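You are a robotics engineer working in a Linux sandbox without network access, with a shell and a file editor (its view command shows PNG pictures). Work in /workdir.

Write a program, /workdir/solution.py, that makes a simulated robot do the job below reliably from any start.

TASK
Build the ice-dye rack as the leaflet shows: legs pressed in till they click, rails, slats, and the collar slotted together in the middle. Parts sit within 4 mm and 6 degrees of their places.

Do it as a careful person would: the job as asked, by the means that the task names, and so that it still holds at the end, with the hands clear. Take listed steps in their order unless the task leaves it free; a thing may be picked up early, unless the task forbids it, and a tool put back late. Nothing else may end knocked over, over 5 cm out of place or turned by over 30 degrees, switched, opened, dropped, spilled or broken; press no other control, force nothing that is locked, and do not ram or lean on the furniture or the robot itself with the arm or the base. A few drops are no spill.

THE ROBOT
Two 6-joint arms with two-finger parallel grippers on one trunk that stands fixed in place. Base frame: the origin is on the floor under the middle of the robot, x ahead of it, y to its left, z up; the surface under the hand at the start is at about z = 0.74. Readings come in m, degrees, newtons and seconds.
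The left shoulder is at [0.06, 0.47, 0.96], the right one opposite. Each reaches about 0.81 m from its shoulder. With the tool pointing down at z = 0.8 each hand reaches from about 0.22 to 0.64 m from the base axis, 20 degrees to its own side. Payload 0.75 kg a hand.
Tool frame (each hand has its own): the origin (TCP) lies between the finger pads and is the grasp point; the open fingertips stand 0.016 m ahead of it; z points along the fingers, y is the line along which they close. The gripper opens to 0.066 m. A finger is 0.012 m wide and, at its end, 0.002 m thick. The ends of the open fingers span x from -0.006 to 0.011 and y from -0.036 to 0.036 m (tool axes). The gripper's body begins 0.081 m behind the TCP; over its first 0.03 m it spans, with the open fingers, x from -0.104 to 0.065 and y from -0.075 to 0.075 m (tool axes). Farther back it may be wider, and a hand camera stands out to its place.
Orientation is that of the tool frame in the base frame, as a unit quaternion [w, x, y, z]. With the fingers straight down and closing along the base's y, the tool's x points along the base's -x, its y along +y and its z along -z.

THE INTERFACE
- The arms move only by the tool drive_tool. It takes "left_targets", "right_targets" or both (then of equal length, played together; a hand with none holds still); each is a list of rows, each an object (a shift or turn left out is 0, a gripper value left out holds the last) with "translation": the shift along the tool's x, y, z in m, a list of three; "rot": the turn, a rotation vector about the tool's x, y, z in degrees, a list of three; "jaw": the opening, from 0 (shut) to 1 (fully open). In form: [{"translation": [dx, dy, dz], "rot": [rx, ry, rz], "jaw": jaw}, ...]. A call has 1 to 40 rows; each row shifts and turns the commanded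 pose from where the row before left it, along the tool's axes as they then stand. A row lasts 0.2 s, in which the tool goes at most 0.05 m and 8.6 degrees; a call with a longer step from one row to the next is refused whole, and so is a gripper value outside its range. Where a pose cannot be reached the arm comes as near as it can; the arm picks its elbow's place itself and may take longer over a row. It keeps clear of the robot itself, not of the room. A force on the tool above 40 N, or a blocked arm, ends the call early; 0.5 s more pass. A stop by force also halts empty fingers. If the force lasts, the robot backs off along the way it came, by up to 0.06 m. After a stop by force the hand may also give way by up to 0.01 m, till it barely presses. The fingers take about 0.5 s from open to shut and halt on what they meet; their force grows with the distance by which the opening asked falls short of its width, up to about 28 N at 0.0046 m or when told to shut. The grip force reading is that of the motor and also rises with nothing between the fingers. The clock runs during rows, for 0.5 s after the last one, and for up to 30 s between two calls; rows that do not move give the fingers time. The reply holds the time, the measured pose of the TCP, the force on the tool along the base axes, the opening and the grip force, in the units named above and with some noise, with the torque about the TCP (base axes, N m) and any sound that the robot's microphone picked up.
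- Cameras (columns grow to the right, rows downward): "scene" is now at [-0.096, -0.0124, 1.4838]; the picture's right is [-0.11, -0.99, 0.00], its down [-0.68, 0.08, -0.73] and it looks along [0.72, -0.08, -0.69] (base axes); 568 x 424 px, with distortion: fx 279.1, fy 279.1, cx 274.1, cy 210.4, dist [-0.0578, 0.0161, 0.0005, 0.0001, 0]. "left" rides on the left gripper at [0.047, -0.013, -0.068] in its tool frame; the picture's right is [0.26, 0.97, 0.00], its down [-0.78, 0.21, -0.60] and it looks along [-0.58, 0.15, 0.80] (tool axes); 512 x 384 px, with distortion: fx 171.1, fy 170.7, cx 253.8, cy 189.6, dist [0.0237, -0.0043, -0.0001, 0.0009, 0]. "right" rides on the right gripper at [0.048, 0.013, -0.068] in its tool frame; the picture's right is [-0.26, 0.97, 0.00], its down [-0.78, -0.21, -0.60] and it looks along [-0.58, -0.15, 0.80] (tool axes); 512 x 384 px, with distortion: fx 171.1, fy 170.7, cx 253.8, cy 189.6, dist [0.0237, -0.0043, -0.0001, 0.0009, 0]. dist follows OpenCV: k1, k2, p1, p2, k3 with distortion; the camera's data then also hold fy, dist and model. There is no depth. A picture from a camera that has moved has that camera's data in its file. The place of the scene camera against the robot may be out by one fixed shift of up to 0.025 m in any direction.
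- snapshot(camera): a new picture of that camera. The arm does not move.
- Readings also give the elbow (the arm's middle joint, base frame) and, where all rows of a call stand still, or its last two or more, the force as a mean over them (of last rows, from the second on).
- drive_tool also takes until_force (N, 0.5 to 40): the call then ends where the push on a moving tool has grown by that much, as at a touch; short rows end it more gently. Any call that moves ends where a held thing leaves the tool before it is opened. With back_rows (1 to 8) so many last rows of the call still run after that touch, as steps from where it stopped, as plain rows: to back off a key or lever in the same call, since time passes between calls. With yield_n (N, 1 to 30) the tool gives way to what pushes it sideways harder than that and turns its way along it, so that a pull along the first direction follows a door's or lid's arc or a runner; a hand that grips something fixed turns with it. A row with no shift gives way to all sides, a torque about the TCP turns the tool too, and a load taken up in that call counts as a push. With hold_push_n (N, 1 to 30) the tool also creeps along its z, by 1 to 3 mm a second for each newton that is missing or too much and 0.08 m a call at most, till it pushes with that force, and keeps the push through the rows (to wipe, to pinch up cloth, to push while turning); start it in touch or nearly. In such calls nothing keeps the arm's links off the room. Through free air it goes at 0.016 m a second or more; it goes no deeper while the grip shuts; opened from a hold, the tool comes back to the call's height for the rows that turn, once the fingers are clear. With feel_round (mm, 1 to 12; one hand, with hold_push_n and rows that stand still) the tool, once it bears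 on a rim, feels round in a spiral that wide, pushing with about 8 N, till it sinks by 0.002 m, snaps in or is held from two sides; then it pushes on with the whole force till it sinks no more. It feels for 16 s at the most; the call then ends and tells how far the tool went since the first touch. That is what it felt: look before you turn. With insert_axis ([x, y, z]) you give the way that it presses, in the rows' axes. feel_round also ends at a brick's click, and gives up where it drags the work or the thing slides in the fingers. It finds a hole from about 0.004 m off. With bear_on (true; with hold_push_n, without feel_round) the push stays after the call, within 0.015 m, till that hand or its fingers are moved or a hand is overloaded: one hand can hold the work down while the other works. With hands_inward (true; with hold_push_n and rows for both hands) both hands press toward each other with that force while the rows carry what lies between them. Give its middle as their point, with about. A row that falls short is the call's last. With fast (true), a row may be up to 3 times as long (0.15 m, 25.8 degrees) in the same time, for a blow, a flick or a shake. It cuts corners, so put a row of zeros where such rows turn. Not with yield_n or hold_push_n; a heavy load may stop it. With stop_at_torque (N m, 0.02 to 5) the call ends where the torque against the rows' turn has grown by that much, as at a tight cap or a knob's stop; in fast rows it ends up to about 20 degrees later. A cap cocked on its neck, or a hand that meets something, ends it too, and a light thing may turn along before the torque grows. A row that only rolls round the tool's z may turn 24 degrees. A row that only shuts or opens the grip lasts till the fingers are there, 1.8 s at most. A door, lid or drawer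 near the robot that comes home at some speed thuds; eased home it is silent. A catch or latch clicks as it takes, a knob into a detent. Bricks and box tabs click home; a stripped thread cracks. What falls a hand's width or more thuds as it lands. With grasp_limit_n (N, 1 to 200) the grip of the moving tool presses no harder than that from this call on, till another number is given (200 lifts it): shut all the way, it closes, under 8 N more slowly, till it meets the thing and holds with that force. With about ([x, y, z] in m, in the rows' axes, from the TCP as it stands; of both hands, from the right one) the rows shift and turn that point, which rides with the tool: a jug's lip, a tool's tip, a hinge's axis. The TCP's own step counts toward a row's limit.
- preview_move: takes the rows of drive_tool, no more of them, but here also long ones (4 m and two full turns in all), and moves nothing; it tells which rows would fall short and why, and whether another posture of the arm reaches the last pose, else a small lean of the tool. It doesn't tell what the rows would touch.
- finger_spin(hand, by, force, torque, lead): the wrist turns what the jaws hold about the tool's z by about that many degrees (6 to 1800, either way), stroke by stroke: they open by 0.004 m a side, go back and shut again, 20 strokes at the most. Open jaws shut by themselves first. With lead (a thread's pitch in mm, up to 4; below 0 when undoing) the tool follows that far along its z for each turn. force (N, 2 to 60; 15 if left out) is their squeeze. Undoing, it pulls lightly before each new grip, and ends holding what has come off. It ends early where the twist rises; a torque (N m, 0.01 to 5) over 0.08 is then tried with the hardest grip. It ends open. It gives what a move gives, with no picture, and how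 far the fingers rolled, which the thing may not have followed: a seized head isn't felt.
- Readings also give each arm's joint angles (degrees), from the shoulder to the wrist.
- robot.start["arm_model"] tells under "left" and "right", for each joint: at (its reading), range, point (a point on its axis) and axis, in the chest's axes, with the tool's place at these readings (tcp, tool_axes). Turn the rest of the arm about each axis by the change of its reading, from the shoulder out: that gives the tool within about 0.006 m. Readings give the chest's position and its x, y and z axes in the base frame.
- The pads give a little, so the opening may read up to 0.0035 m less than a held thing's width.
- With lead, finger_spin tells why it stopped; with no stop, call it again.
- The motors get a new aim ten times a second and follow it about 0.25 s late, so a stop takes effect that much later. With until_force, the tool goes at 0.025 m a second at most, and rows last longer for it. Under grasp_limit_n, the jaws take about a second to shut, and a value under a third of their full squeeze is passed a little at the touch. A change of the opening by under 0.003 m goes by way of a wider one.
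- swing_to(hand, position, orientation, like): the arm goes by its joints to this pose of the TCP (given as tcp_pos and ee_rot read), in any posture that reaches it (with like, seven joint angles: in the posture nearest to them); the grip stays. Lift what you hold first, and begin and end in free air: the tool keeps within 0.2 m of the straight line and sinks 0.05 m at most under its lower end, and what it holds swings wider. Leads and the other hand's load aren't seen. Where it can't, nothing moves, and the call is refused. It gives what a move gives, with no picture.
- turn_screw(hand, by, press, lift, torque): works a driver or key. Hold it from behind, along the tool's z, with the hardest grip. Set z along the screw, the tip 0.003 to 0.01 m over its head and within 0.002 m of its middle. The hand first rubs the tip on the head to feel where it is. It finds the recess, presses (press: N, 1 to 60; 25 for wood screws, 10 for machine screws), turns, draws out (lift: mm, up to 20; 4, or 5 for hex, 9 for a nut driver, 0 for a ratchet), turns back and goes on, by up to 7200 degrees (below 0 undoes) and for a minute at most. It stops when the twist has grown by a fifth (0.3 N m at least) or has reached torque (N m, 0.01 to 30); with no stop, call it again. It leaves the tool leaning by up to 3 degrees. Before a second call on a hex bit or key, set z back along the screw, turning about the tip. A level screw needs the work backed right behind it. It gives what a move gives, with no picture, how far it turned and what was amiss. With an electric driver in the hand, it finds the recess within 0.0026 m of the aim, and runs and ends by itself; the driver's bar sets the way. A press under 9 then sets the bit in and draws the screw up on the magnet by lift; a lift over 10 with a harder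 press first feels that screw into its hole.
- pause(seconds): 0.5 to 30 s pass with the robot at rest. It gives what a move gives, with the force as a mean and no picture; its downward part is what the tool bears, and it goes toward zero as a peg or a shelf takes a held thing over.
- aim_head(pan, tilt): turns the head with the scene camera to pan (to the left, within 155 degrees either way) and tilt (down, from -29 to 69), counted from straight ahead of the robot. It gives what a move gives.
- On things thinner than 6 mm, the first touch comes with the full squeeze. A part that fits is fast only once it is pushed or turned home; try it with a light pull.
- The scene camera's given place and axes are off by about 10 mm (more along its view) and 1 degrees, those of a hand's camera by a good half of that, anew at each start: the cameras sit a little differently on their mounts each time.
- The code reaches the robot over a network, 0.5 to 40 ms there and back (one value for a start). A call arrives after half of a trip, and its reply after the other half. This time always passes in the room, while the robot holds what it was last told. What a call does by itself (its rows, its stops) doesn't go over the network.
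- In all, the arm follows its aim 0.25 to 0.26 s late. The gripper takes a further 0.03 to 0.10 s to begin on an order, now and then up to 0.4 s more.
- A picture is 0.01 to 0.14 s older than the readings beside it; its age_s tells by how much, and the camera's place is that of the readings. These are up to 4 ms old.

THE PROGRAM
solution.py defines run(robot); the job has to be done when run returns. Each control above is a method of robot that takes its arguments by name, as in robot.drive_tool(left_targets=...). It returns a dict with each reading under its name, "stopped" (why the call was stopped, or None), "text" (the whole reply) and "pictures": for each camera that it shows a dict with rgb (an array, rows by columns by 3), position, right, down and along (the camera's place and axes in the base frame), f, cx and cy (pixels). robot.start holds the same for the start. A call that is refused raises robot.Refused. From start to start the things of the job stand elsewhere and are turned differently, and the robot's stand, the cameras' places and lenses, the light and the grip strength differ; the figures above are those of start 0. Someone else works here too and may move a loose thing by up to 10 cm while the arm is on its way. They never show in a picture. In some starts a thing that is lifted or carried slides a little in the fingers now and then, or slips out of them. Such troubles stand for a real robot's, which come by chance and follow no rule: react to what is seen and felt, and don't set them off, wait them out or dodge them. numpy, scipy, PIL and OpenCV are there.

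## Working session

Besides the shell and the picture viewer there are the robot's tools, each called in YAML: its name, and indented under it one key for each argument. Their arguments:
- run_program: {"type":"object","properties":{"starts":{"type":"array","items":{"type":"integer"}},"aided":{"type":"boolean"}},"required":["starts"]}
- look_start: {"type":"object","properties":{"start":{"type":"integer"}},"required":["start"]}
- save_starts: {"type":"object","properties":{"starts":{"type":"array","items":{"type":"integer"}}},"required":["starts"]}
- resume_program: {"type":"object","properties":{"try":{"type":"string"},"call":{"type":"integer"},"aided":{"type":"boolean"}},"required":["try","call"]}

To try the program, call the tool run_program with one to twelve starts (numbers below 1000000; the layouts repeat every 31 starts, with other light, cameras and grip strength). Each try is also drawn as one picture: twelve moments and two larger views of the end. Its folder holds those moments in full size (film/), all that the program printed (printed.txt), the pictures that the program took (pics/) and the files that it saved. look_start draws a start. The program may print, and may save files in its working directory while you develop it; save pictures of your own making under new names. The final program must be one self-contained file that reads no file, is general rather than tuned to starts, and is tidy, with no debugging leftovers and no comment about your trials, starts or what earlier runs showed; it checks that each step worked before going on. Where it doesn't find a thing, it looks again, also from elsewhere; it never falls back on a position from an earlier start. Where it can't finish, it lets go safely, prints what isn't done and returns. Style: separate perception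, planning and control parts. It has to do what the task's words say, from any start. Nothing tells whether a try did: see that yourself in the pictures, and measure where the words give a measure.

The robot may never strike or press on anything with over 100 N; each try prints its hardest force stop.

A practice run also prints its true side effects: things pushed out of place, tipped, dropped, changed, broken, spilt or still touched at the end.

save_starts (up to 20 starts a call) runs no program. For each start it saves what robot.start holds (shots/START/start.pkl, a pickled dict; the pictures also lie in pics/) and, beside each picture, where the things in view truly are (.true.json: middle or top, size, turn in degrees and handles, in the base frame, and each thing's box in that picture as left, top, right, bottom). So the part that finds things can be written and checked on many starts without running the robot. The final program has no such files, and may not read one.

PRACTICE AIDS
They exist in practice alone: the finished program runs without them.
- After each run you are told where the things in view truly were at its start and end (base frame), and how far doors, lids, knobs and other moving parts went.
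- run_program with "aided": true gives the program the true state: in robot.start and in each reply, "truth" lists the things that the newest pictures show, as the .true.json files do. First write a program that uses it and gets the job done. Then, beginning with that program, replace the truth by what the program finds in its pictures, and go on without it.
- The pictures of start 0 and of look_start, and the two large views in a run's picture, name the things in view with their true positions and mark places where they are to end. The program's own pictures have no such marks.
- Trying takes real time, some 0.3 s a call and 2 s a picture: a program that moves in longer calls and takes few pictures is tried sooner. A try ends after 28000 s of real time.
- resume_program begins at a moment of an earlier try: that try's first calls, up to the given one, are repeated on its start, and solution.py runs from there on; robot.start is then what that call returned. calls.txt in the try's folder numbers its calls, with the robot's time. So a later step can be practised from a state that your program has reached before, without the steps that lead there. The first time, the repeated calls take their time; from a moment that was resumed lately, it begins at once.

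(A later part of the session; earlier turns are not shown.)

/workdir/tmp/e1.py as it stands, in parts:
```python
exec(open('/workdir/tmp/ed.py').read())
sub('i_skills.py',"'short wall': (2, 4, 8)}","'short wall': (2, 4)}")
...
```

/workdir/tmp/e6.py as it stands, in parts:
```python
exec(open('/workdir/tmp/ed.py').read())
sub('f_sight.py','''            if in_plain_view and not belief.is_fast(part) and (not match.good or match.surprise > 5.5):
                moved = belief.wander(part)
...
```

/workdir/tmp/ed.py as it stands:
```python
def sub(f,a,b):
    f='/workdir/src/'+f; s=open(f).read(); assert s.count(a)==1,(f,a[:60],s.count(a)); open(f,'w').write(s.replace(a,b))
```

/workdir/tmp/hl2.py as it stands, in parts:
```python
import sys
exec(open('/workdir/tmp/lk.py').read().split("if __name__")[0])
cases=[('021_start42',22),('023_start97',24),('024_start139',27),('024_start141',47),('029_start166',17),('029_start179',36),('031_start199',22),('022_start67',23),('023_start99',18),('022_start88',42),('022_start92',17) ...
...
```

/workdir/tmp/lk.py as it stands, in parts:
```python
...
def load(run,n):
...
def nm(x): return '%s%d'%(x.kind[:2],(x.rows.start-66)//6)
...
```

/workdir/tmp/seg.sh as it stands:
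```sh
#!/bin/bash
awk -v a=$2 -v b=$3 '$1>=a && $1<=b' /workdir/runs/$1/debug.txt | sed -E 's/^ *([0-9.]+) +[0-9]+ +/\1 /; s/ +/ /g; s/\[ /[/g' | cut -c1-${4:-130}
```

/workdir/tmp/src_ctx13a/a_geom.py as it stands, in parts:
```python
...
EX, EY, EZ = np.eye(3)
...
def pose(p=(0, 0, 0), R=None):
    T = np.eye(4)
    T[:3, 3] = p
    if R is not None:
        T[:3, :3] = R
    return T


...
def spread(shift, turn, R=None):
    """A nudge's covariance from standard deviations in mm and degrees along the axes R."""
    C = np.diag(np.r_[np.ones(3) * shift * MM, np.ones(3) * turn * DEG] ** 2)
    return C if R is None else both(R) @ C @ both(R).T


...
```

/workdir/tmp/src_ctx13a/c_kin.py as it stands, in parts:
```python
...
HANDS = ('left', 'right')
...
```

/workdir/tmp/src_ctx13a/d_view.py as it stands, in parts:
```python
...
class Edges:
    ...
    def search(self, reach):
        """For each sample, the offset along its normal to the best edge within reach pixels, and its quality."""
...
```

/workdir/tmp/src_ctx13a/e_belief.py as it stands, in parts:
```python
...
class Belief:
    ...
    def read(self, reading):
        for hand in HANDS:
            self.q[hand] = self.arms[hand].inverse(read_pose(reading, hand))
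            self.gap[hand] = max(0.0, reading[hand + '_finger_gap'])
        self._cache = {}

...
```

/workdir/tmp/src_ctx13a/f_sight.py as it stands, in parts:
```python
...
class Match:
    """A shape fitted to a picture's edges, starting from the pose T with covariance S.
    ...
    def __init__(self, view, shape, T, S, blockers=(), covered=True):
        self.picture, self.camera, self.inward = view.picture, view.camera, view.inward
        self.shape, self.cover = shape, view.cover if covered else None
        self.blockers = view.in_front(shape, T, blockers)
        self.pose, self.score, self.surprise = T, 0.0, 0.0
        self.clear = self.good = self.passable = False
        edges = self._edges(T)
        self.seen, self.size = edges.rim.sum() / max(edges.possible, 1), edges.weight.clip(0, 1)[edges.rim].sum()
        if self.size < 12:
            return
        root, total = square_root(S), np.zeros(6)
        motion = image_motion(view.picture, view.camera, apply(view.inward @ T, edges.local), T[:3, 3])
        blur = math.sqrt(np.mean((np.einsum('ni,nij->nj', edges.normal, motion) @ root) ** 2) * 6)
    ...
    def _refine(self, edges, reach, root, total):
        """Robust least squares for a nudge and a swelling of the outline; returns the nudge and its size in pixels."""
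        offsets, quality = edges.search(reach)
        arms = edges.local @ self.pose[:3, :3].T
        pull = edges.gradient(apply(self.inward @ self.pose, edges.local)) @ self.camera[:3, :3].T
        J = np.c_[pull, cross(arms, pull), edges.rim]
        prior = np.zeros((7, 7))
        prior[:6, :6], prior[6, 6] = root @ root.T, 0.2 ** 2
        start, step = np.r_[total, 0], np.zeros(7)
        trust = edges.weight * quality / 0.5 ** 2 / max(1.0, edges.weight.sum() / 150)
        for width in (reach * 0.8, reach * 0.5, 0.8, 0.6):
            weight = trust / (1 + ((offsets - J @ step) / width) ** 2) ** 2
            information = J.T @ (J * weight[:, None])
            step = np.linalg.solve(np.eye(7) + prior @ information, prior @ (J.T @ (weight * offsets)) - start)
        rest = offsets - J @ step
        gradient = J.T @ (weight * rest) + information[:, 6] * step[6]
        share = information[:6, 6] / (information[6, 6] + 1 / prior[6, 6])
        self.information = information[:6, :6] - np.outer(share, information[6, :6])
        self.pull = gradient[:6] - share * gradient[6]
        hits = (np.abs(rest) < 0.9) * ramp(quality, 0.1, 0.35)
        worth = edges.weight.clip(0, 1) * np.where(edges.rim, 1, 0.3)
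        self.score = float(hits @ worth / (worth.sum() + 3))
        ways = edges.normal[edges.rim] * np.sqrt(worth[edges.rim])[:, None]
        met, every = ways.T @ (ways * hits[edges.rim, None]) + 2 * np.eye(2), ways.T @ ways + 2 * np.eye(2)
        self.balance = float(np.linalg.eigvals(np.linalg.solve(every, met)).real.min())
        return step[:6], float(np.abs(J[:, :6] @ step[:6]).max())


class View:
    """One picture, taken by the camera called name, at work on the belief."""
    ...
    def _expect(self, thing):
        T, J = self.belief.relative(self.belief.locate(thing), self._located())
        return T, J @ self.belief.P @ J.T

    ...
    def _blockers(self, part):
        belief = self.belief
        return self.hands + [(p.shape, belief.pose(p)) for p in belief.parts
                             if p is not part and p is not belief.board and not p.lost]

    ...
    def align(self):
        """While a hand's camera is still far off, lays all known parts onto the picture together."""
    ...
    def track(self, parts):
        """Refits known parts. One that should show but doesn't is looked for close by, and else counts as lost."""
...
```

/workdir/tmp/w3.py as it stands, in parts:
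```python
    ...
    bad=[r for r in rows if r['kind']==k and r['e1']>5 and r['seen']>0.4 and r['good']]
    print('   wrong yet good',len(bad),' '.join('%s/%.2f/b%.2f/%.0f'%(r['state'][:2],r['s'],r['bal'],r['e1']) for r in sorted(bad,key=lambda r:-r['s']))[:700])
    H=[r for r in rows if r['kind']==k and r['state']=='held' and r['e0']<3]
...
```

```bash
cd /workdir && bash tmp/seg.sh 035_start730 270 340 150 | grep -vE "look (4[4-9]|5[01])"; cat tmp/tr.py | head -30; python3 tmp/tr.py 035_start730 ra 44 66
```

```text
271.3 > move plan c0.4 ra2 l[site [27.7 0. 8.9] lean 30 open 40 c0.0] -> l[site [27.7 0. 8.9] lean 30 open 40 c0.1] seat(rail 0 -68)
274.7 > take ra2 l[site [27.7 0. 8.9] lean 30 open 40 c0.0]
281.4 < take = False
281.4 < move = True
281.4 > move plan c0.6 ra2 l[site [-42.3 0. 10.9] lean -30 open 40 c0.1] -> l[site [-42.3 0. 10.9] lean -30 open 40 c0.0] seat(rail 0 -68)
281.4 > take ra2 l[site [-42.3 0. 10.9] lean -30 open 40 c0.1]
287.4 < take = False
287.4 < move = True
287.4 > search
291.5 ANCHOR left adrift moved [-0.2 0.2 0. ]
291.5 < search = True
291.5 > review 3
301.1 > move plan c0.8 ra2 l[site [59.6 0. 9. ] lean 15 open 40 c0.0] -> l[site [59.6 0. 9. ] lean 15 open 40 c0.3] seat(rail 0 -68)
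304.5 > take ra2 l[site [59.6 0. 9. ] lean 15 open 40 c0.0]
307.8 look 52 left ra2:0.75/0.7 d[0.3 0.5 -0.3] [-0.2 0. -0. ] pa1:0.54/0.7 d[0.2 0.4 -0.2] [-0.1 0. -0. ] sl12:0.97/0.4 sl11:0.99/0.8 sl14:0.96/0.3 l
309.4 look 53 left ra2:0.76/0.6 d[0.4 0.3 0.8] [-0.3 -0.3 0.3] pa1:0.71/0.3 d[0.1 -0.6 0.4] [-0.1 0. 0.1] sl14:0.95/0.2 sl12:0.96/0.3 sl11:0.98/0.5 ra
310.3 steer z789.6 err [-0.6 0.9 -0.1] [0.5 0.2 0.3] F [0.3 0.2 1.3]
311.1 steer z783.6 err [-0.1 0.2 0.2] [0.1 -0.1 -0. ] F [1.5 -1.6 2.2]
311.8 steer z778.6 err [-0.4 0.8 -0.6] [0.1 0.1 -0.1] F [0.9 1.1 2.3]
312.5 steer z773.0 err [-0.6 0.5 0.1] [0.2 0.1 -0. ] F [0.2 -1. 2.5]
313.2 steer z769.6 err [-1.6 0.5 -0.9] [0.4 0.2 0.1] F [-0.7 0.6 2.3]
314.1 < grip left 0 = 17.4
314.1 < take = True
315.7 > deliver ra2 seat(rail 0 -68)
315.7 > lower ra2 l[site [-60.5 0. 7.3] lean 15 open 40 c0.3] seat(rail 0 -68) [0. 0. 0. -0. 0. 0.]
323.1 look 54 left pa1:0.82/0.3 d[1.4 0.2 0.1] [-0.1 0.2 -0.1] ra2:0.60/0.5 bad d[-0.8 -0.3 -0.5] [0.1 0.5 -0.2]
324.3 look 55 left pa1:0.96/0.3 d[0. 0.1 0.2] [-0. -0.1 -0. ] sl12:0.39/0.1 bad
325.1 steer z859.1 err [-1.6 1.4 -5. ] [0.2 0.6 -0.1] F [-8.7 7. -1.5]
325.8 steer z850.9 err [0.8 -1.2 2.8] [-0.2 -0.2 -0. ] F [1.6 -1. 1.4]
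326.6 steer z847.9 err [-0.4 0.2 0.2] [-0.1 -0.2 0. ] F [1.8 -1.1 2. ]
327.3 steer z844.9 err [-0.9 0.4 0.9] [0. -0.1 -0.3] F [0. 0.2 1. ]
328.0 steer z844.6 err [-1.3 0.5 -1.5] [0.2 0.1 -0.2] F [-4.3 3. 0. ]
328.7 steer z842.9 err [-0.8 -0. -1.1] [0.3 0.2 -0.3] F [-9.1 8.5 2.1]
329.5 steer z841.5 err [0.4 -0.7 0.3] [-0.1 -0.2 0.1] F [2.7 -2.1 3.8]
330.2 steer z838.5 err [0.5 -0.8 3.2] [-0.1 -0.2 0.1] F [0.5 -0.5 4.2]
330.9 steer z835.5 err [1.5 -1.4 4.2] [-0.3 -0.5 0.3] F [1.9 -2.4 4.5]
331.6 steer z833.1 err [0.6 -1.7 3.2] [-0.2 -0.5 -0.2] F [3.2 -2.6 4.5]
332.4 steer z832.3 err [-1.1 -1. -0.9] [0. 0.2 -0.5] F [-3.7 2.2 2. ]
333.1 steer z831.4 err [-1.6 -0.5 -4.1] [0. 0.1 -0.2] F [4.3 -5.4 3.5]
333.8 steer z827.2 err [-1.7 -0.4 -0.5] [0.1 0.2 -0.3] F [-3.7 3.2 2.4]
333.8 DESCENDED True h -2.7 beside 2.8 []
333.8 < lower = True
333.8 > release ra2 l[site [-60.5 0. 7.3] lean 15 open 40 c0.3] seat(rail 0 -68)
335.5 < grip left 40 = 40.6
338.1 look 56 left pa1:0.90/0.4 d[0. -0.5 0. ] [-0. 0. 0.1] ra2:0.40/0.7 LOST d[0.1 -0.5 0.1] [-0. 0. 0.1] le19:0.02/0.8 bad sl12:0.86/0.6 le18:0.80/0
338.1 < release = 
338.1 ACCEPT? ra2 [-0. 0.2 -0.2] 0.3 mm 0.1 deg
338.1 > confirm ra2 seat(rail 0 -68) 0.4
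338.1 > inspect ra2 2
338.1 ANCHOR left adrift moved [0.8 -0.5 1.5]
# truth of parts in the pan's frame over a range of looks (only changes are shown).  usage: tr.py RUN prefix,prefix N0 N1
import sys,pickle,numpy as np,math,re
np.set_printoptions(precision=1,suppress=True,linewidth=200)
KIND={'drip pan':'pa','notched rail':'ra','rack slat':'sl','rack leg':'le','long collar wall':'lo','short collar wall':'sh'}
run,kinds,a,b=sys.argv[1],sys.argv[2].split(','),int(sys.argv[3]),int(sys.argv[4])
times={int(m[2]):float(m[1]) for m in re.finditer(r'^\s*(\S+)\s+\d+\s+look (\d+)',open(f'/workdir/runs/{run}/debug.txt').read(),re.M)}
pan=None; seen=[]
for n in range(1,b+1):
    try: tr=pickle.load(open(f'/workdir/runs/{run}/looks/{n:03d}.pkl','rb'))[5]
    except FileNotFoundError: break
    tr=tr['things'] if isinstance(tr,dict) else tr
    if n==a and len(sys.argv)>5: print(tr[0])
    for t in tr:
        if t['name']=='drip pan': pan=t
    if n<a: continue
    th=math.radians(pan['yaw']); R=np.array([[math.cos(th),math.sin(th),0],[-math.sin(th),math.cos(th),0],[0,0,1]]); out=[]
    for t in tr:
        k=KIND.get(t['name'])
        if k in kinds:
            key=[x for x in t if 'turn' in x or 'yaw' in x][0]; c=np.array(t['centre']); sig=np.r_[c*1000,t[key],t.get('tilt',0)]
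            if any(np.abs(sig-s).max()<1.1 for s in seen): continue
            seen.append(sig); p=R@(c-pan['centre'])*1000 if k!='pa' else c*1000
            out.append('%s%s y%.1f t%s'%(k,p,(t[key]-(k!='pa')*math.degrees(th)+45)%180-45,t.get('tilt','-')))
    if out: print(n,times.get(n),' '.join(out))
44 265.1 ra[-273.9 -123.8  -10. ] y3.0 t0 ra[-298.8  -11.2   -1. ] y-13.0 t0
47 279.8 ra[-272.6  -27.8   -1. ] y-13.0 t0
54 323.1 ra[-39.2  66.3 115. ] y0.0 t0
55 324.3 ra[-37.2  67.4  93. ] y0.0 t0
56 338.1 ra[-36.2  67.4  47. ] y-1.0 t22
```

```bash
cd /workdir && S=1 python3 tmp/lk.py 035_start730 47 52 53 54 56 58 | tail -8 | cut -c1-200; python3 -c "
from PIL import Image; print(Image.open('/workdir/tmp/a.png').size)"
```

```text
47 left ra2:0.78/0.8 pa1:0.30/0.1! sl14:0.97/0.4 sl11:0.99/0.9 sl12:0.92/0.1 sl10:0.99/0.9
52 left ra2:0.75/0.7 pa1:0.54/0.7 sl12:0.97/0.4 sl11:0.99/0.8 sl14:0.96/0.3 le20:0.87/0.8
53 left ra2:0.76/0.6 pa1:0.71/0.3 sl14:0.95/0.2 sl12:0.96/0.3 sl11:0.98/0.5 ra3:0.69/0.3 le20:0.50/0.6!
54 left pa1:0.82/0.3 ra2:0.60/0.5!
56 left pa1:0.90/0.4 ra2:0.40/0.7! le19:0.02/0.8! sl12:0.86/0.6 le18:0.80/0.1
58 left bo0:0.69/0.2 pa1:0.74/0.5 ra2:0.10/0.9! sl12:0.98/1.0 le17:0.89/0.8 le18:0.85/0.7 le19:0.54/0.7!
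(1024, 1152)
```

View /workdir/tmp/a.png

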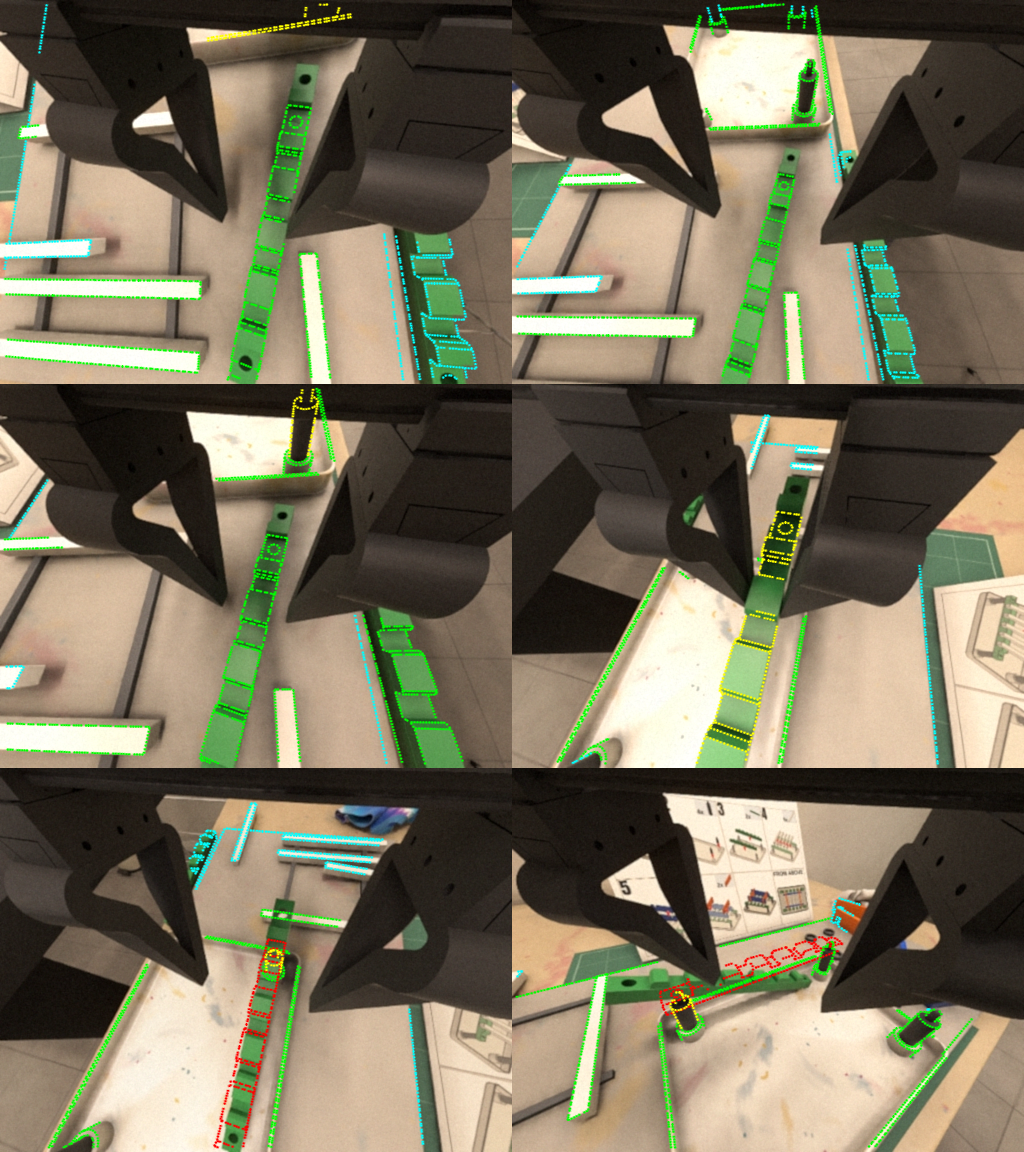

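```bash
cd /workdir && grep -vE "steer|ANCHOR|grip|review|< move|< search" runs/035_start730/debug.txt | awk '$1>420' | sed -E 's/^ *([0-9.]+) +[0-9]+ +/\1 /; s/ +/ /g; s/\[ /[/g; s/ (bo|pa|sl|le|lo|sh)[0-9]+:[0-9.]+\/[0-9.]+( bad| LOST)?( d\[[^]]*\] \[[^]]*\])?//g' | grep -vE "look [0-9]+ [a-z]+$" | cut -c1-130 | head -130; python3 tmp/tr.py 035_start730 ra 66 260
```

```text
420.1 look 72 left ra2:0.16/0.3 bad
423.3 bear 3 moved [0.4 0.3 -2.1] F [-5.2 1.9 8.4]
423.3 DESCENDED False h 26.8 beside 2.0 []
424.9 < lower = False
424.9 > lower ra3 l[site [28.1 0.1 12.8] lean 30 open 40 c0.1] seat(rail 0 -68) [0. 0. 0. -0. -0. -0.]
425.8 look 73 left ra3:0.74/0.7 d[-1.6 0. 1.5] [0.1 -6.9 0.1] ra2:0.22/0.3 bad
427.1 look 74 left ra2:0.23/0.2 bad
431.0 bear 3 moved [-0.5 -0.8 -2.9] F [-0.7 -4.7 7.7]
431.0 DESCENDED False h 24.3 beside 2.2 []
432.4 < lower = False
432.4 > lower ra3 l[site [29. 0. 11.6] lean 37 open 40 c0.1] seat(rail 0 -68) [-1.2 1.7 -0. 0. -0. 11.1]
434.0 look 75 left ra3:0.75/0.7 d[-2.1 0.1 1.7] [-0.1 -8.6 0. ] ra2:0.24/0.2 bad
434.0 < lower = False
434.0 > lower ra3 l[site [30.2 0. 9.8] lean 45 open 40 c0.0] seat(rail 0 -68) [1.3 0.6 -0. 0. 0. 7. ]
435.3 look 76 left ra3:0.75/0.8 d[-0. -0. -0.] [0. 0. -0.] ra2:0.40/0.1 bad
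436.5 look 77 left ra2:0.41/0.1 bad
439.9 bear 3 moved [-0.3 -1.1 -0.7] F [1.4 -3.5 11. ]
439.9 DESCENDED False h 26.7 beside 1.8 []
441.3 < lower = False
441.3 > put_down ra3
441.3 > deliver ra3 seat(rail 430 292)
441.3 > lower ra3 l[site [30.2 -0. 9.8] lean 45 open 40 c1.5] seat(rail 430 292) [-0. 0. -0. -0. 0. 0.]
450.9 look 78 left ra3:0.78/0.8 d[-2. 0.1 1.1] [-0.3 -7. -0.1]
454.5 < lower = True
454.5 > release ra3 l[site [30.2 -0. 9.8] lean 45 open 40 c1.5] seat(rail 430 292)
458.6 look 79 left ra3:0.86/1.0 d[-5.4 0.1 4.4] [-0.3 0.1 0. ]
458.6 < release = 
458.6 > move plan c0.1 ra3 l[site [2. 0. 8.] lean 0 open 40 c0.0] -> l[site [2. 0. 8.] lean 0 open 40 c0.1] seat(rail 0 68)
458.6 > take ra3 l[site [2. 0. 8.] lean 0 open 40 c0.0]
462.4 look 80 left ra3:0.75/0.8 d[0.7 0.4 0.8] [-0.4 0.1 -0. ]
464.0 look 81 left ra3:0.81/0.8 d[-0.1 0.2 -0.1] [0. -0. 0.]
468.8 < take = True
470.3 > deliver ra3 seat(rail 0 68)
470.3 > lower ra3 l[site [1.5 0. 7.6] lean -0 open 40 c0.1] seat(rail 0 68) [0. 0. -0. -0. -0. -0.]
472.6 look 82 left ra3:0.68/0.5 d[0.4 -0.1 -0.1] [0.1 0.2 -0. ] ra2:0.34/0.4 bad
473.9 look 83 left ra2:0.17/0.3 bad
482.0 DESCENDED True h 0.0 beside 0.8 []
482.0 < lower = True
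482.0 > release ra3 l[site [1.5 0. 7.6] lean -0 open 40 c0.1] seat(rail 0 68)
486.3 look 84 left ra3:0.83/0.8 d[0.4 -0.5 0.1] [-0.5 0.1 0.1] ra2:0.29/0.4 bad
486.3 < release = 
486.3 ACCEPT? ra3 [0.1 0.3 -0. ] 0.3 mm 0.5 deg
486.3 > move plan c6.2 ra2 r[site [23.1 -12.9 0. ] lean -30 open 44 c2.7] HANDOVER -> l[site [45.7 0. 8.9] lean 30 open 40 c0.1] s
489.8 > take ra2 r[site [23.1 -12.9 0. ] lean -30 open 44 c2.7]
493.1 look 85 right ra2:0.00/0.7 LOST d[0.5 -0.3 0.3] [-0. 0.1 -0.2]
493.1 < take = False
493.1 > search
499.6 look 86 left ra3:0.62/0.5
505.4 look 87 scene ra3:0.87/1.0 ra2:0.71/1.0
509.9 look 88 left ra2:0.33/0.7 LOST ra3:0.77/0.6
516.2 look 89 right ra2:0.19/0.9 LOST ra3:0.79/0.7
516.2 > search
523.0 look 90 left ra2:0.25/0.7 LOST ra3:0.81/0.6
528.1 look 91 scene ra2:0.72/1.0 ra3:0.86/1.0
528.1 > move plan c0.4 ra2 r[site [-24.3 0. 10.9] lean -30 open 40 c0.0] -> r[site [-24.3 0. 10.9] lean -30 open 40 c0.1] seat(rai
528.1 > take ra2 r[site [-24.3 0. 10.9] lean -30 open 40 c0.0]
531.5 look 92 right ra2:0.19/0.6 LOST d[0.4 -0.2 0.1] [0. 0.1 0. ] ra3:0.81/0.5
531.5 < take = False
531.5 > search
538.5 look 93 left ra3:0.81/0.6
544.3 look 94 scene ra3:0.87/1.0 ra2:0.82/1.0
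548.1 look 95 left ra2:0.37/0.7 LOST ra3:0.73/0.6
555.2 look 96 right ra2:0.28/0.9 LOST ra3:0.80/0.7
555.2 > search
561.2 look 97 left ra2:0.28/0.7 LOST ra3:0.82/0.7
566.5 look 98 scene ra2:0.80/1.0 ra3:0.86/1.0
566.5 > move plan c3.2 ra2 r[site [26.6 -10.9 0. ] lean 30 open 44 c0.1] HANDOVER -> l[site [45.7 0. 8.9] lean 30 open 40 c0.1] se
566.5 > take ra2 r[site [26.6 -10.9 0. ] lean 30 open 44 c0.1]
571.2 look 99 right ra2:0.08/1.0 LOST d[0.9 0. -0.1] [-0. 0. 0.1] ra3:0.86/0.7
571.2 < take = False
571.2 > search
580.0 look 100 left ra3:0.79/0.6 ra2:0.81/0.8
583.3 look 101 left ra2:0.18/0.6 LOST ra3:0.69/0.7
589.4 look 102 right ra2:0.16/0.7 LOST ra3:0.77/0.7
589.4 > search
595.7 look 103 left ra2:0.15/0.8 LOST ra3:0.88/0.7
601.5 look 104 scene ra2:0.70/1.0 ra3:0.87/1.0
601.5 > move plan c1.5 ra2 l[site [45.7 0. 8.9] lean 30 open 40 c0.0] -> l[site [45.7 0. 8.9] lean 30 open 40 c0.1] seat(rail 0 -6
601.5 > take ra2 l[site [45.7 0. 8.9] lean 30 open 40 c0.0]
605.5 look 105 left ra2:0.06/0.9 LOST d[0.9 -0.6 0.1] [0. 0.1 0. ] ra3:0.79/0.7
605.5 < take = False
605.5 > search
611.0 look 106 left ra3:0.84/0.7
615.9 look 107 scene ra3:0.86/1.0 ra2:0.78/1.0
619.8 look 108 left ra2:0.38/0.7 LOST ra3:0.78/0.7
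626.1 look 109 right ra2:0.24/0.9 LOST ra3:0.79/0.7
626.1 > search
632.2 look 110 left ra2:0.29/0.7 LOST ra3:0.83/0.6
637.3 look 111 scene ra2:0.80/1.0 ra3:0.87/1.0
637.3 > move plan c3.2 ra2 r[site [59. -11. 0.] lean 15 open 44 c0.2] HANDOVER -> l[site [-6.3 0. 10.9] lean -30 open 40 c0.2] sea
637.3 > take ra2 r[site [59. -11. 0.] lean 15 open 44 c0.2]
641.8 look 112 right ra2:0.01/0.7 LOST d[1.2 0. 0.1] [-0. 0. 0.] ra3:0.86/0.9
641.8 < take = False
641.8 > search
649.0 look 113 left ra3:0.84/0.7
654.0 look 114 scene ra3:0.86/1.0 ra2:0.78/0.6
658.6 look 115 left ra2:0.57/0.4 bad ra3:0.67/0.7
664.6 look 116 right ra2:0.43/0.5 bad ra3:0.82/0.7
664.6 > move plan cinf None None -> None None
664.6 > move plan cinf None None -> None None
664.6 > move plan cinf None None -> None None
664.6 > rethink
664.6 > inspect ra2
670.9 look 117 right ra2:0.35/0.6 LOST
677.5 look 118 left ra2:0.48/0.4 LOST ra3:0.71/0.6
683.6 look 119 right ra2:0.43/0.6 LOST ra3:0.83/0.5
683.6 > search
689.6 look 120 left ra2:0.48/0.4 LOST ra3:0.82/0.5
695.2 look 121 scene ra2:0.74/0.6 ra3:0.87/1.0
695.2 < rethink = True
698.4 look 122 left ra2:0.52/0.4 bad ra3:0.76/0.6
705.2 look 123 right ra2:0.40/0.5 bad ra3:0.82/0.7
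705.2 < pan_place (seat(rail 0 -68) seat(slat -72 0) seat(slat -36 0) seat(slat 0 0) seat(slat 36 0) seat(slat 72 0) seat(long wal
705.2 > move plan cinf None None -> None None
705.2 > move plan cinf None None -> None None
705.2 > move plan cinf None None -> None None
705.2 > rethink
705.2 > inspect ra2
711.0 look 124 right ra2:0.31/0.6 LOST
717.9 look 125 left ra2:0.48/0.4 LOST ra3:0.78/0.6
724.0 look 126 right ra2:0.45/0.6 LOST ra3:0.84/0.5
724.0 > search
731.0 look 127 left ra3:0.83/0.5
736.5 look 128 scene ra3:0.86/1.0 ra2:0.78/0.6
736.5 < rethink = True
740.4 look 129 left ra2:0.55/0.4 bad ra3:0.76/0.7
746.4 look 130 right ra2:0.46/0.5 bad ra3:0.77/0.7
746.4 < pan_place (seat(rail 0 -68) seat(slat -72 0) seat(slat -36 0) seat(slat 0 0) seat(slat 36 0) seat(slat 72 0) seat(long wal
746.4 > move plan cinf None None -> None None
746.4 > move plan cinf None None -> None None
66 393.5 ra[-273.9 -123.8  -10. ] y3.0 t0 ra[-36.2  67.4  47. ] y-1.0 t22
71 418.1 ra[ -2.2  67.  115. ] y1.0 t0
72 420.1 ra[-0.2 69.  92. ] y0.0 t5
73 425.8 ra[ -2.2  68.  112. ] y0.0 t8 ra[-29.2  68.5  45. ] y-1.0 t21
74 427.1 ra[-0.2 70.  95. ] y0.0 t2
75 434.0 ra[-26.2  68.6  45. ] y0.0 t21
76 435.3 ra[ -1.2  69.  109. ] y0.0 t1
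77 436.5 ra[-1.2 70.  93. ] y1.0 t3
78 450.9 ra[-283.9  -11.    41. ] y1.0 t7 ra[-24.2  68.6  44. ] y0.0 t21
79 458.6 ra[-284.9   -9.    -1. ] y1.0 t0
82 472.6 ra[  1.2 -69.  117. ] y0.0 t1
83 473.9 ra[  1.2 -69.   93. ] y1.0 t1
84 486.3 ra[  0.2 -68.   60. ] y1.0 t0
```

```bash
cd /workdir && cat tmp/lk.py; sed -n 60,231p src/d_view.py
```

```text
# usage: lk.py RUNDIR N [N...]  replays looks and draws overlays.  env: S scale, BOX=x0,y0,x1,y1, PRE=1 (before update), G gamma, RAW=1
exec(open('/workdir/tmp/off.py').read())
def load(run,n):
    start=pickle.load(open(f'/workdir/runs/{run}/looks/start.pkl','rb'))
    st,camera,data,idx,search,truth=pickle.load(open(f'/workdir/runs/{run}/looks/{n:03d}.pkl','rb'))
    b=Belief(start); e,P,parts,q,gap,seen=st
    b.errors,b.P,b.q,b.gap,b.seen_at=e,P,q,gap,seen
    for p,d in zip(b.parts,parts):
        d=dict(d); d['parent']=b.parts[d['parent']] if isinstance(d['parent'],int) else d['parent']
        if d['seat']:
            s=Seat.__new__(Seat); vars(s).update(d['seat']); d['seat']=s
        vars(p).update(d)
    b._cache={}
    data=dict(data,rgb=cv2.imdecode(data['rgb'],1))
    return b,camera,data,[b.parts[i] for i in idx],search,truth
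def nm(x): return '%s%d'%(x.kind[:2],(x.rows.start-66)//6)
def replay(run,n):
    b,camera,data,parts,search,truth=load(run,n)
    v=View(b,camera,data)
    if not os.environ.get('PRE'):
        if camera in HANDS: v.align()
        v.track(parts)
        for k in search: v.detect(k)
    return b,v,truth
if __name__=='__main__' and sys.argv[0].endswith('lk.py'):
    ims=[]; box=os.environ.get('BOX'); box=box and [int(x) for x in box.split(',')]
    for n in map(int,sys.argv[2:]):
        b,v,truth=replay(sys.argv[1],n)
        print(n,v.name,' '.join('%s:%.2f/%.1f%s'%(nm(p),m.score,m.seen,'' if m.good else '!') for p,m in v.matches.items()))
        S=int(os.environ.get('S',2)); G=float(os.environ.get('G',1))
        if os.environ.get('RAW'): ims.append(draw(v.picture,[],flip=v.name!='scene',scale=S,box=box,gamma=G))
        ims.append(overlay(v,S,box,G))
    grid(ims,int(os.environ.get('C',2)))
        k1, k2, p1, p2, k3 = self.dist
        radial = 1 + r2 * (k1 + r2 * (k2 + r2 * k3))
        bent = np.stack([x * radial + 2 * p1 * x * y + p2 * (r2 + 2 * x * x),
                         y * radial + 2 * p2 * x * y + p1 * (r2 + 2 * y * y)], -1)
        return bent * self.focal + self.centre

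    def rays(self, uv):
        """Directions in the camera's frame, with z = 1, through pixels."""
        points = np.concatenate([(uv - self.centre) / self.focal, np.ones(np.shape(uv)[:-1] + (1,))], -1)
        for _ in range(5):
            points[..., :2] += (uv - self.project(points)) / self.focal
        return points

    def inside(self, uv, margin=4):
        return ((uv[..., 0] > margin) & (uv[..., 0] < self.width - 1 - margin)
                & (uv[..., 1] > margin) & (uv[..., 1] < self.height - 1 - margin))

    def paint(self, mask, points):
        """Fills the outline of a convex solid whose corners are given in the camera's frame."""
        ahead = points[:, 2] > 0.005
        if ahead.any():
            front, back = points[ahead][:, None], points[~ahead][None]
            cuts = front + (back - front) * (front[..., 2:] - 0.005) / (front[..., 2:] - back[..., 2:])
            uv = self.project(np.vstack([points[ahead], cuts.reshape(-1, 3)]))
            cv2.fillConvexPoly(mask, cv2.convexHull(np.round(uv.clip(-8000, 8000) * 4).astype(np.int32)), 1, cv2.LINE_8, 2)

    def slope(self, colour, blur):
        """A saturated gradient field that points into things of that colour (or toward the brighter side)."""
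        key = (colour if colour in self.maps else 'level', blur)
        if key not in self.slopes:
            soft = cv2.GaussianBlur(self.maps.get(colour, self.level), (0, 0), blur)
            field = np.dstack([cv2.Sobel(soft, cv2.CV_32F, *order, scale=1 / 8) for order in ((1, 0), (0, 1))])
            knee = (0.12 if colour in self.maps else 0.07) / math.hypot(blur, 0.9)
            self.slopes[key] = field / (np.linalg.norm(field, axis=2, keepdims=True) + np.float32(knee))
        return self.slopes[key]


class Edges:
    """The edge samples of one shape as a picture should show them."""

    def __init__(self, picture, shape, T, blockers=(), cover=None, spacing=1.5):
        """T is the shape's pose in the camera's frame; blockers are (shape, pose) pairs; cover masks the fingers."""
        self.picture, self.shape = picture, shape
        eye = inv(T)[:3, 3]
        table = shape.outline(eye)
        points = apply(T, table[:, :3])
        uv = picture.project(points)
        step = picture.project(points + table[:, 3:6] @ T[:3, :3].T) - uv
        length = np.linalg.norm(step, axis=1)
        normal = unit(step)[:, ::-1] * (1, -1)

        def across(vectors):
            return ((picture.project(points + 0.1 * vectors @ T[:3, :3].T) - uv) * normal).sum(1) * 10

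        normal *= np.where(across(table[:, 6:9] * MM) > 0, -1, 1)[:, None]
        rim, near, far = table[:, 9] > 0, np.abs(across(table[:, 11:14])), np.abs(across(table[:, 14:17]))
        keep = (points[:, 2] > 0.02) & (rim | (np.minimum(near, far) > 2.5))
        ticks = np.floor(np.cumsum(np.where(keep, np.minimum(length, spacing), 0)) / spacing + 0.5)
        keep &= np.diff(ticks, prepend=0) > 0
        keep[keep] = ~shape.hides(eye, table[keep, :3])
        self.possible = int((keep & rim).sum())
        keep &= picture.inside(uv)
        if cover is not None:
            keep[keep] = ~cover[uv[keep, 1].astype(int), uv[keep, 0].astype(int)]
        for other, placed in blockers:
            if keep.any():
                back = inv(placed)
                keep[keep] = ~other.hides(back[:3, 3], apply(back, points[keep]))
        self.local, self.uv, self.normal, self.rim = table[keep, :3], uv[keep], normal[keep], rim[keep]
        self.weight = table[keep, 10] * np.maximum(length[keep], spacing) / 1.5
        self.count = len(self.uv)

    def subset(self, rows):
        part = copy.copy(self)
        for name in ('local', 'uv', 'normal', 'rim', 'weight'):
            setattr(part, name, getattr(self, name)[rows])
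        part.count = len(part.uv)
        return part

    def search(self, reach):
        """For each sample, the offset along its normal to the best edge within reach pixels, and its quality."""
        picture, colour = self.picture, self.shape.colour
        steps = np.arange(-2 * reach - 5, 2 * reach + 6) * 0.5
        line = self.uv[:, None] + self.normal[:, None] * steps[:, None]
        side = self.normal[:, None, ::-1] * (0.8, -0.8)
        profile = (sample(picture.smooth, line - side) + sample(picture.smooth, line + side)) / 2
        change = profile[:, 2:] - profile[:, :-2]
        strength = np.linalg.norm(change, axis=2)[:, 3:-3]
        left, here, right = strength[:, :-2], strength[:, 1:-1], strength[:, 2:]
        noise = 2.0 + 0.02 * profile[:, 5:-5].mean(2)
        quality = here ** 2 / (here ** 2 + noise ** 2 * 2) * (here >= left) * (here > right)
        rim = self.rim[:, None]
        if colour in picture.maps:
            member = sample(picture.maps[colour], line)
            a, b = np.maximum(member[:, 1:-9], member[:, :-10]), member[:, 10:]
            quality *= np.where(rim, a * (1 - 0.7 * b), 0.6 * a * b)
        elif colour == 'dark':
            contrast = np.log((profile[:, :-10].mean(2) + 10) / (profile[:, 10:].mean(2) + 10))
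            quality *= np.where(rim, ramp(contrast, -0.05, -0.4), 0.3 * ramp(np.abs(contrast), 0.5, 0.3))
        else:
            quality *= (change.sum(2)[:, 4:-4] < 0) * sample(picture.neutral, line)[:, 3:-7]
        offsets = steps[5:-5]
        best = (quality * np.exp(-0.5 * (offsets / (0.8 * reach)) ** 2)).argmax(1)
        rows = np.arange(self.count)
        return self.pinpoint(offsets[best]), quality[rows, best]

    def pinpoint(self, offsets):
        """Refines edge offsets in linear light, where blur doesn't favour the brighter side."""
        steps = np.arange(-5, 6) * 0.5
        line = self.uv[:, None] + self.normal[:, None] * (offsets[:, None] + steps)[..., None]
        side = self.normal[:, None, ::-1] * (0.8, -0.8)
        profile = sample(self.picture.light, line - side) + sample(self.picture.light, line + side)
        change = profile[:, 2:] - profile[:, :-2]
        rise = (change * unit(change[:, 3:6].sum(1))[:, None]).sum(2)
        peak = rise[:, 2:-2].argmax(1) + 2
        rows = np.arange(self.count)
        l, c, r = rise[rows, peak - 2], rise[rows, peak], rise[rows, peak + 2]
        return offsets + steps[peak + 1] + (0.5 * (l - r) / np.minimum(l - 2 * c + r, -1e-6)).clip(-0.5, 0.5)

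    def gradient(self, points):
        """How each sample's offset along its normal changes with its position in the camera's frame."""
        pull = self.normal * self.picture.focal / points[:, 2:]
        return np.c_[pull, -(pull * points[:, :2]).sum(1) / points[:, 2]]

    def agreement(self, uv, blur):
        """Per sample, how well the picture shows its edge at the pixels uv (any number of trials)."""
        along = -(sample(self.picture.slope(self.shape.colour, blur), uv) * self.normal.astype(np.float32)).sum(-1)
        return np.where(self.rim, -along if self.shape.colour == 'dark' else along, 0) * self.picture.inside(uv, 1)


def square_root(covariance):
    values, vectors = np.linalg.eigh(covariance)
    return vectors * np.sqrt(values.clip(0, None))


def image_motion(picture, camera, points, pivot):
    """Pixel motion (N, 2, 6) of points (camera frame) per nudge about pivot, given in the camera's parent frame."""
    depth = points[:, 2]
    rows = np.zeros((len(points), 2, 3))
    rows[:, 0, 0], rows[:, 1, 1] = picture.focal[0] / depth, picture.focal[1] / depth
    rows[:, :, 2] = -picture.focal * points[:, :2] / depth[:, None] ** 2
    rows = rows @ camera[:3, :3].T
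    return np.concatenate([rows, cross((apply(camera, points) - pivot)[:, None], rows)], 2)


def best_overlay(edge_sets, motions, root, rng, trials=1500):
    """The likeliest displacement (a draw from root @ normal) that lays the silhouettes onto the picture's edges."""
    total = sum(e.rim.sum() for e in edge_sets)
    picks = [np.flatnonzero(e.rim)[::max(1, round(min(total / 260, e.rim.sum() / 25)))] for e in edge_sets]
    modes = [m[p] @ root for m, p in zip(motions, picks)]
    stacked = np.concatenate(modes).reshape(-1, root.shape[1])
    if len(stacked) < 16:
        return np.zeros(len(root))
    _, size, basis = np.linalg.svd(stacked / math.sqrt(len(stacked) / 2), full_matrices=False)
    if size[0] < 0.8:
        return np.zeros(len(root))
    modes = [(m @ basis.T).astype(np.float32) for m in modes]
    parts = [e.subset(p) for e, p in zip(edge_sets, picks)]
    worth = sum(e.weight.clip(0, 1).sum() for e in parts)
    draws = rng.normal(size=(int(trials * min(1, size[0] * size[1] / 30 + 0.15)), len(size))) * 1.3
    draws[:, 3:] *= 0.3
    draws[0] = 0
    for blur, spread in ((3.0, 2.0), (2.0, 1.2), (1.2, 0.6), (1.0, 0.3), (0.8, 0)):
        score = -0.004 * (draws ** 2).sum(1)
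        for e, m in zip(parts, modes):
            uv = e.uv.astype(np.float32) + (draws.astype(np.float32) @ m.reshape(-1, len(size)).T).reshape(len(draws), -1, 2)
            score += e.agreement(uv, blur) @ e.weight.clip(0, 1) / worth
        best = draws[np.argsort(-score)[:int(4 + 10 * spread)]]
        noise = rng.normal(size=(300 // len(best), len(best), len(size))) * np.minimum(spread / (size + 1e-9), 0.6)
        noise[0] = 0
        draws = (best + noise).reshape(-1, len(size))
    return root @ basis.T @ best[0]
```

```bash
cd /workdir && cat tmp/off.py | head -60; ls runs | cut -d_ -f1 | sort | uniq -c | tail -12; df -h /workdir | tail -1; sed -n 1,58p src/d_view.py
```

```text
import os; os.environ['OMP_NUM_THREADS']=os.environ['OPENBLAS_NUM_THREADS']='1'
import resource; resource.setrlimit(resource.RLIMIT_DATA,(1400<<20,1400<<20))
import sys,pickle,json,time,glob
for f in sorted(glob.glob('/workdir/src/[a-w]_*.py')): exec(compile(open(f).read(),f,'exec'))
np.set_printoptions(precision=2,suppress=True,linewidth=200)
KIND={'drip pan':'pan','notched rail':'rail','rack slat':'slat','rack leg':'leg','long collar wall':'long wall','short collar wall':'short wall'}
def draw(pic,items,flip=True,scale=2,box=None,gamma=1.0):
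    im=cv2.resize((255*(pic.rgb/255)**gamma).astype(np.uint8)[:,:,::-1],None,fx=scale,fy=scale,interpolation=cv2.INTER_CUBIC).copy()
    for uv,col in items:
        for u in uv: cv2.circle(im,(int(round((u[0]+0.5)*scale*16-8)),int(round((u[1]+0.5)*scale*16-8))),10,col,-1,cv2.LINE_AA,4)
    if box: im=im[box[1]*scale:box[3]*scale,box[0]*scale:box[2]*scale]
    return im[::-1,::-1].copy() if flip else im
def grid(ims,cols,out='/workdir/tmp/a.png'):
    ims=list(ims); h=max(i.shape[0] for i in ims); w=max(i.shape[1] for i in ims)
    ims=[np.pad(i,((0,h-i.shape[0]),(0,w-i.shape[1]),(0,0))) for i in ims]
    while len(ims)%cols: ims.append(ims[0]*0)
    cv2.imwrite(out,np.vstack([np.hstack(ims[i:i+cols]) for i in range(0,len(ims),cols)]))
def overlay(v,scale=2,box=None,gamma=1.0):
    it=[]
    for p in v.belief.parts:
        if p.local is None: continue
        e=Edges(v.picture,p.shape,v.inward@v.belief.pose(p),v.in_front(p.shape,v.belief.pose(p),v._blockers(p)),v.cover,spacing=3)
        m=v.matches.get(p); it.append((e.uv,(0,0,255) if p.lost else (0,255,0) if m and m.good else (0,255,255) if m else (255,255,0)))
    return draw(v.picture,it,flip=v.name!='scene',scale=scale,box=box,gamma=gamma)
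def compare(b,truth):
    """errors of the belief against truth (mm), and the truth things that are missed"""
    out=[];missed=[];used=set()
    pairs=np.array([b.pose(p)[:3,3]-t['centre'] for t in truth if t['name'] in KIND for p in b.parts if p.kind==KIND[t['name']] and not p.lost] or [np.zeros(3)])
    votes=(np.linalg.norm(pairs[:,None,:2]-pairs[None,:,:2],axis=2)<0.012)*(np.linalg.norm(pairs[:,:2],axis=1)<0.07)[:,None]
    off=pairs[votes[votes.sum(1).argmax()]].mean(0) if votes.any() else np.zeros(3)
    for t in truth:
        if t['name'] not in KIND: continue
        c=[(norm(b.pose(p)[:2,3]-off[:2]-t['centre'][:2]),i,p) for i,p in enumerate(b.parts) if p.kind==KIND[t['name']] and not p.lost and i not in used]
        if not c or min(c)[0]>0.035: missed.append((KIND[t['name']],t['centre'][:2],t['tilt'])); continue
        _,i,p=min(c); used.add(i); T=b.pose(p); tilt=math.degrees(math.acos(np.clip(T[2,2],-1,1)))
        out.append((p,(T[:3,3]-t['centre']-off)*1000,0 if p.kind=='slat' else tilt-t['tilt']))
    false=[(p.kind,b.pose(p)[:3,3].round(3).tolist()) for i,p in enumerate(b.parts) if i and not p.lost and i not in used]
    compare.off=off
    return out,missed,false
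      1 020
      4 021
      8 022
     12 023
     10 024
      1 025
     10 029
     10 031
      1 032
      1 033
     10 034
     10 035
/dev/vda        252G   12G   70G  15% /


# ======================================================================================
# Perception, part 1: one picture
# ======================================================================================
GAMMA = 2.2


def ramp(value, low, high):
    return np.clip((value - low) / (high - low), 0, 1)


def sample(image, uv):
    """Bilinear look-up of an image at pixel positions of any leading shape."""
    flat = np.asarray(uv, np.float32).reshape(-1, 2)
    rows = -(-max(len(flat), 1) // 1024)
    grid = np.zeros((rows * 1024, 2), np.float32)
    grid[:len(flat)] = flat
    values = cv2.remap(image, grid.reshape(rows, 1024, 2), None, cv2.INTER_LINEAR, borderMode=cv2.BORDER_REPLICATE)
    return values.reshape((-1,) + image.shape[2:])[:len(flat)].reshape(np.shape(uv)[:-1] + image.shape[2:])


class Picture:
    """A camera picture with its lens, and maps of how well each pixel matches the parts' colours."""

    def __init__(self, data):
        self.rgb = np.asarray(data['rgb'], np.float32)
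        self.height, self.width = self.rgb.shape[:2]
        self.focal = np.array([data['f'], data.get('fy', data['f'])])
        self.centre = np.array([data['cx'], data['cy']])
        self.dist = np.array(data.get('dist', np.zeros(5)), float)
        self.given = camera_pose(data)
        self.smooth = cv2.GaussianBlur(self.rgb, (0, 0), 0.6)
        self.light = cv2.GaussianBlur((self.rgb / 255) ** GAMMA, (0, 0), 0.6)
        self.maps, self.slopes = self._colour_maps(), {}

    def _colour_maps(self):
        logs = np.log(self.smooth + 10)
        coarse = logs[::4, ::4].reshape(-1, 3)
        tint = coarse - coarse[:, 1:2]
        plain = (coarse[:, 1] > math.log(70)) & (coarse.max(1) < math.log(255)) & (np.abs(tint).max(1) < 0.6)
        plain &= (tint[:, 0] > -0.1) & (tint[:, 2] < 0.1)
        if plain.sum() > 200:
            warmth = tint[:, 0] - tint[:, 2]
            logs = logs - np.median(tint[plain & (warmth <= np.percentile(warmth[plain], 45))], 0).astype(np.float32)
        r, g, b = np.moveaxis(logs, 2, 0)
        self.level = np.ascontiguousarray((r + g + b) / 3)
        tinted = np.maximum(np.maximum(r, g), b) - np.minimum(np.minimum(r, g), b)
        self.neutral = ramp(tinted, 0.42, 0.2)
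        return {'green': ramp(g - np.maximum(r, b), 0.08, 0.3) * ramp(b - r, 0.42, 0.25),
                'blue': ramp(b - np.maximum(r, g), 0.1, 0.4),
                'orange': ramp(r - g, 0.2, 0.45) * ramp(r - b, 0.4, 0.7),
                'grey': ramp(tinted, 0.24, 0.1)}

    def project(self, points):
        """Pixels of points given in the camera's frame."""
        xy = points[..., :2] / np.maximum(points[..., 2:], 1e-3)
        x, y = xy[..., 0], xy[..., 1]
```

```bash
cd /workdir && cat > tmp/e2.py <<'E'
exec(open('/workdir/tmp/ed.py').read())
sub('f_sight.py',"""        self.score = float(hits @ worth / (worth.sum() + 3))
""","""        self.score, self.support = float(hits @ worth / (worth.sum() + 3)), float((hits - 0.5) @ worth)
""")
sub('f_sight.py',"self.pose, self.score, self.surprise = T, 0.0, 0.0","self.pose, self.score, self.support, self.surprise = T, 0.0, 0.0, 0.0")
E
python3 tmp/e2.py; cat > tmp/al.py <<'E'
exec(open('/workdir/tmp/lk.py').read())
import re
rows=[]
for run in sys.argv[1:]:
    run=run.replace('runs/','')
    for l in open(f'/workdir/runs/{run}/debug.txt'):
        m=re.search(r'look (\d+) (left|right) (pa1\S+ (bad |LOST )?d\[[^]]*\] \[[^]]*\] )?(ra\d)\S+ (bad |LOST )?d\[',l)
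        if not m: continue
        n=int(m[1]); b,camera,data,parts,search,truth=load(run,n)
        p=next(x for x in b.parts if nm(x)==m[5])
        if p.seat or p.local is None: continue
        v=View(b,camera,data); v.align(); v.track(parts[:parts.index(p)+1])
        if p.lost or p.local is None: continue
        T,S=v._expect(p); S=S+spread(np.array([2,0.5,0.5]),np.array([0.5,0.5,0.5]),T[:3,:3])
        ms=[Match(v,p.shape,T@pose(EX*k*0.036),S,v._blockers(p)) for k in (0,-1,1)]
        best=max(ms[1:],key=lambda m:m.support)
        rows.append((best.support-ms[0].support,run,n,p.parent in HANDS,' '.join('%.2f/%.0f'%(m.score,m.support) for m in ms)))
rows.sort(reverse=True)
print(len(rows),np.percentile([r[0] for r in rows],[5,25,50,75,95]))
for r in rows[:26]: print('%.1f'%r[0],*r[1:])
E
time timeout 560 python3 tmp/al.py runs/035* runs/034* runs/031*
```

```text
258 [-93.1  -60.5  -46.96 -33.22  -7.27]
59.4 035_start730 47 False 0.78/116 0.85/175 0.72/76
57.9 035_start730 54 True 0.59/24 0.74/82 0.67/36
27.9 035_start730 52 False 0.74/91 0.78/119 0.74/76
20.2 035_start730 53 False 0.76/91 0.77/111 0.71/57
3.0 034_start242 16 False 0.85/85 0.86/88 0.74/64
1.3 034_start242 18 False 0.88/92 0.89/93 0.68/48
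0.4 031_start196 11 False 0.43/-3 0.21/-23 0.38/-2
0.2 031_start199 23 False 0.74/8 0.77/8 0.48/1
-4.5 035_start728 23 False 0.64/4 0.09/-15 0.00/0
-5.8 035_start725 18 False 0.66/6 0.30/-7 0.00/0
-6.5 031_start192 15 False 0.75/7 0.22/-11 0.00/0
-6.8 035_start728 25 False 0.73/7 0.11/-16 0.00/0
-7.0 035_start730 27 False 0.74/7 0.07/-13 0.00/0
-7.3 034_start239 39 True 0.87/110 0.88/103 0.73/58
-9.0 031_start196 35 True 0.68/38 0.66/29 0.39/-22
-9.2 031_start199 38 False 0.72/9 0.26/-16 0.00/0
-11.2 034_start237 11 False 0.87/11 0.40/-2 0.00/0
-12.0 035_start713 31 False 0.81/87 0.79/75 0.62/37
-12.8 031_start205 14 False 0.81/13 0.28/-10 0.00/0
-13.2 035_start713 37 True 0.81/68 0.53/9 0.77/55
-13.2 034_start247 18 False 0.76/13 0.26/-21 0.00/0
-13.7 031_start199 54 True 0.74/44 0.69/30 0.42/-15
-13.9 034_start242 39 True 0.81/108 0.78/95 0.71/62
-15.7 035_start713 30 False 0.89/113 0.86/97 0.77/85
-16.3 031_start187 48 False 0.89/109 0.74/74 0.85/93
-17.4 034_start225 53 True 0.78/91 0.76/73 0.57/28
real	0m47.552s
user	0m46.530s
sys	0m0.839s
```

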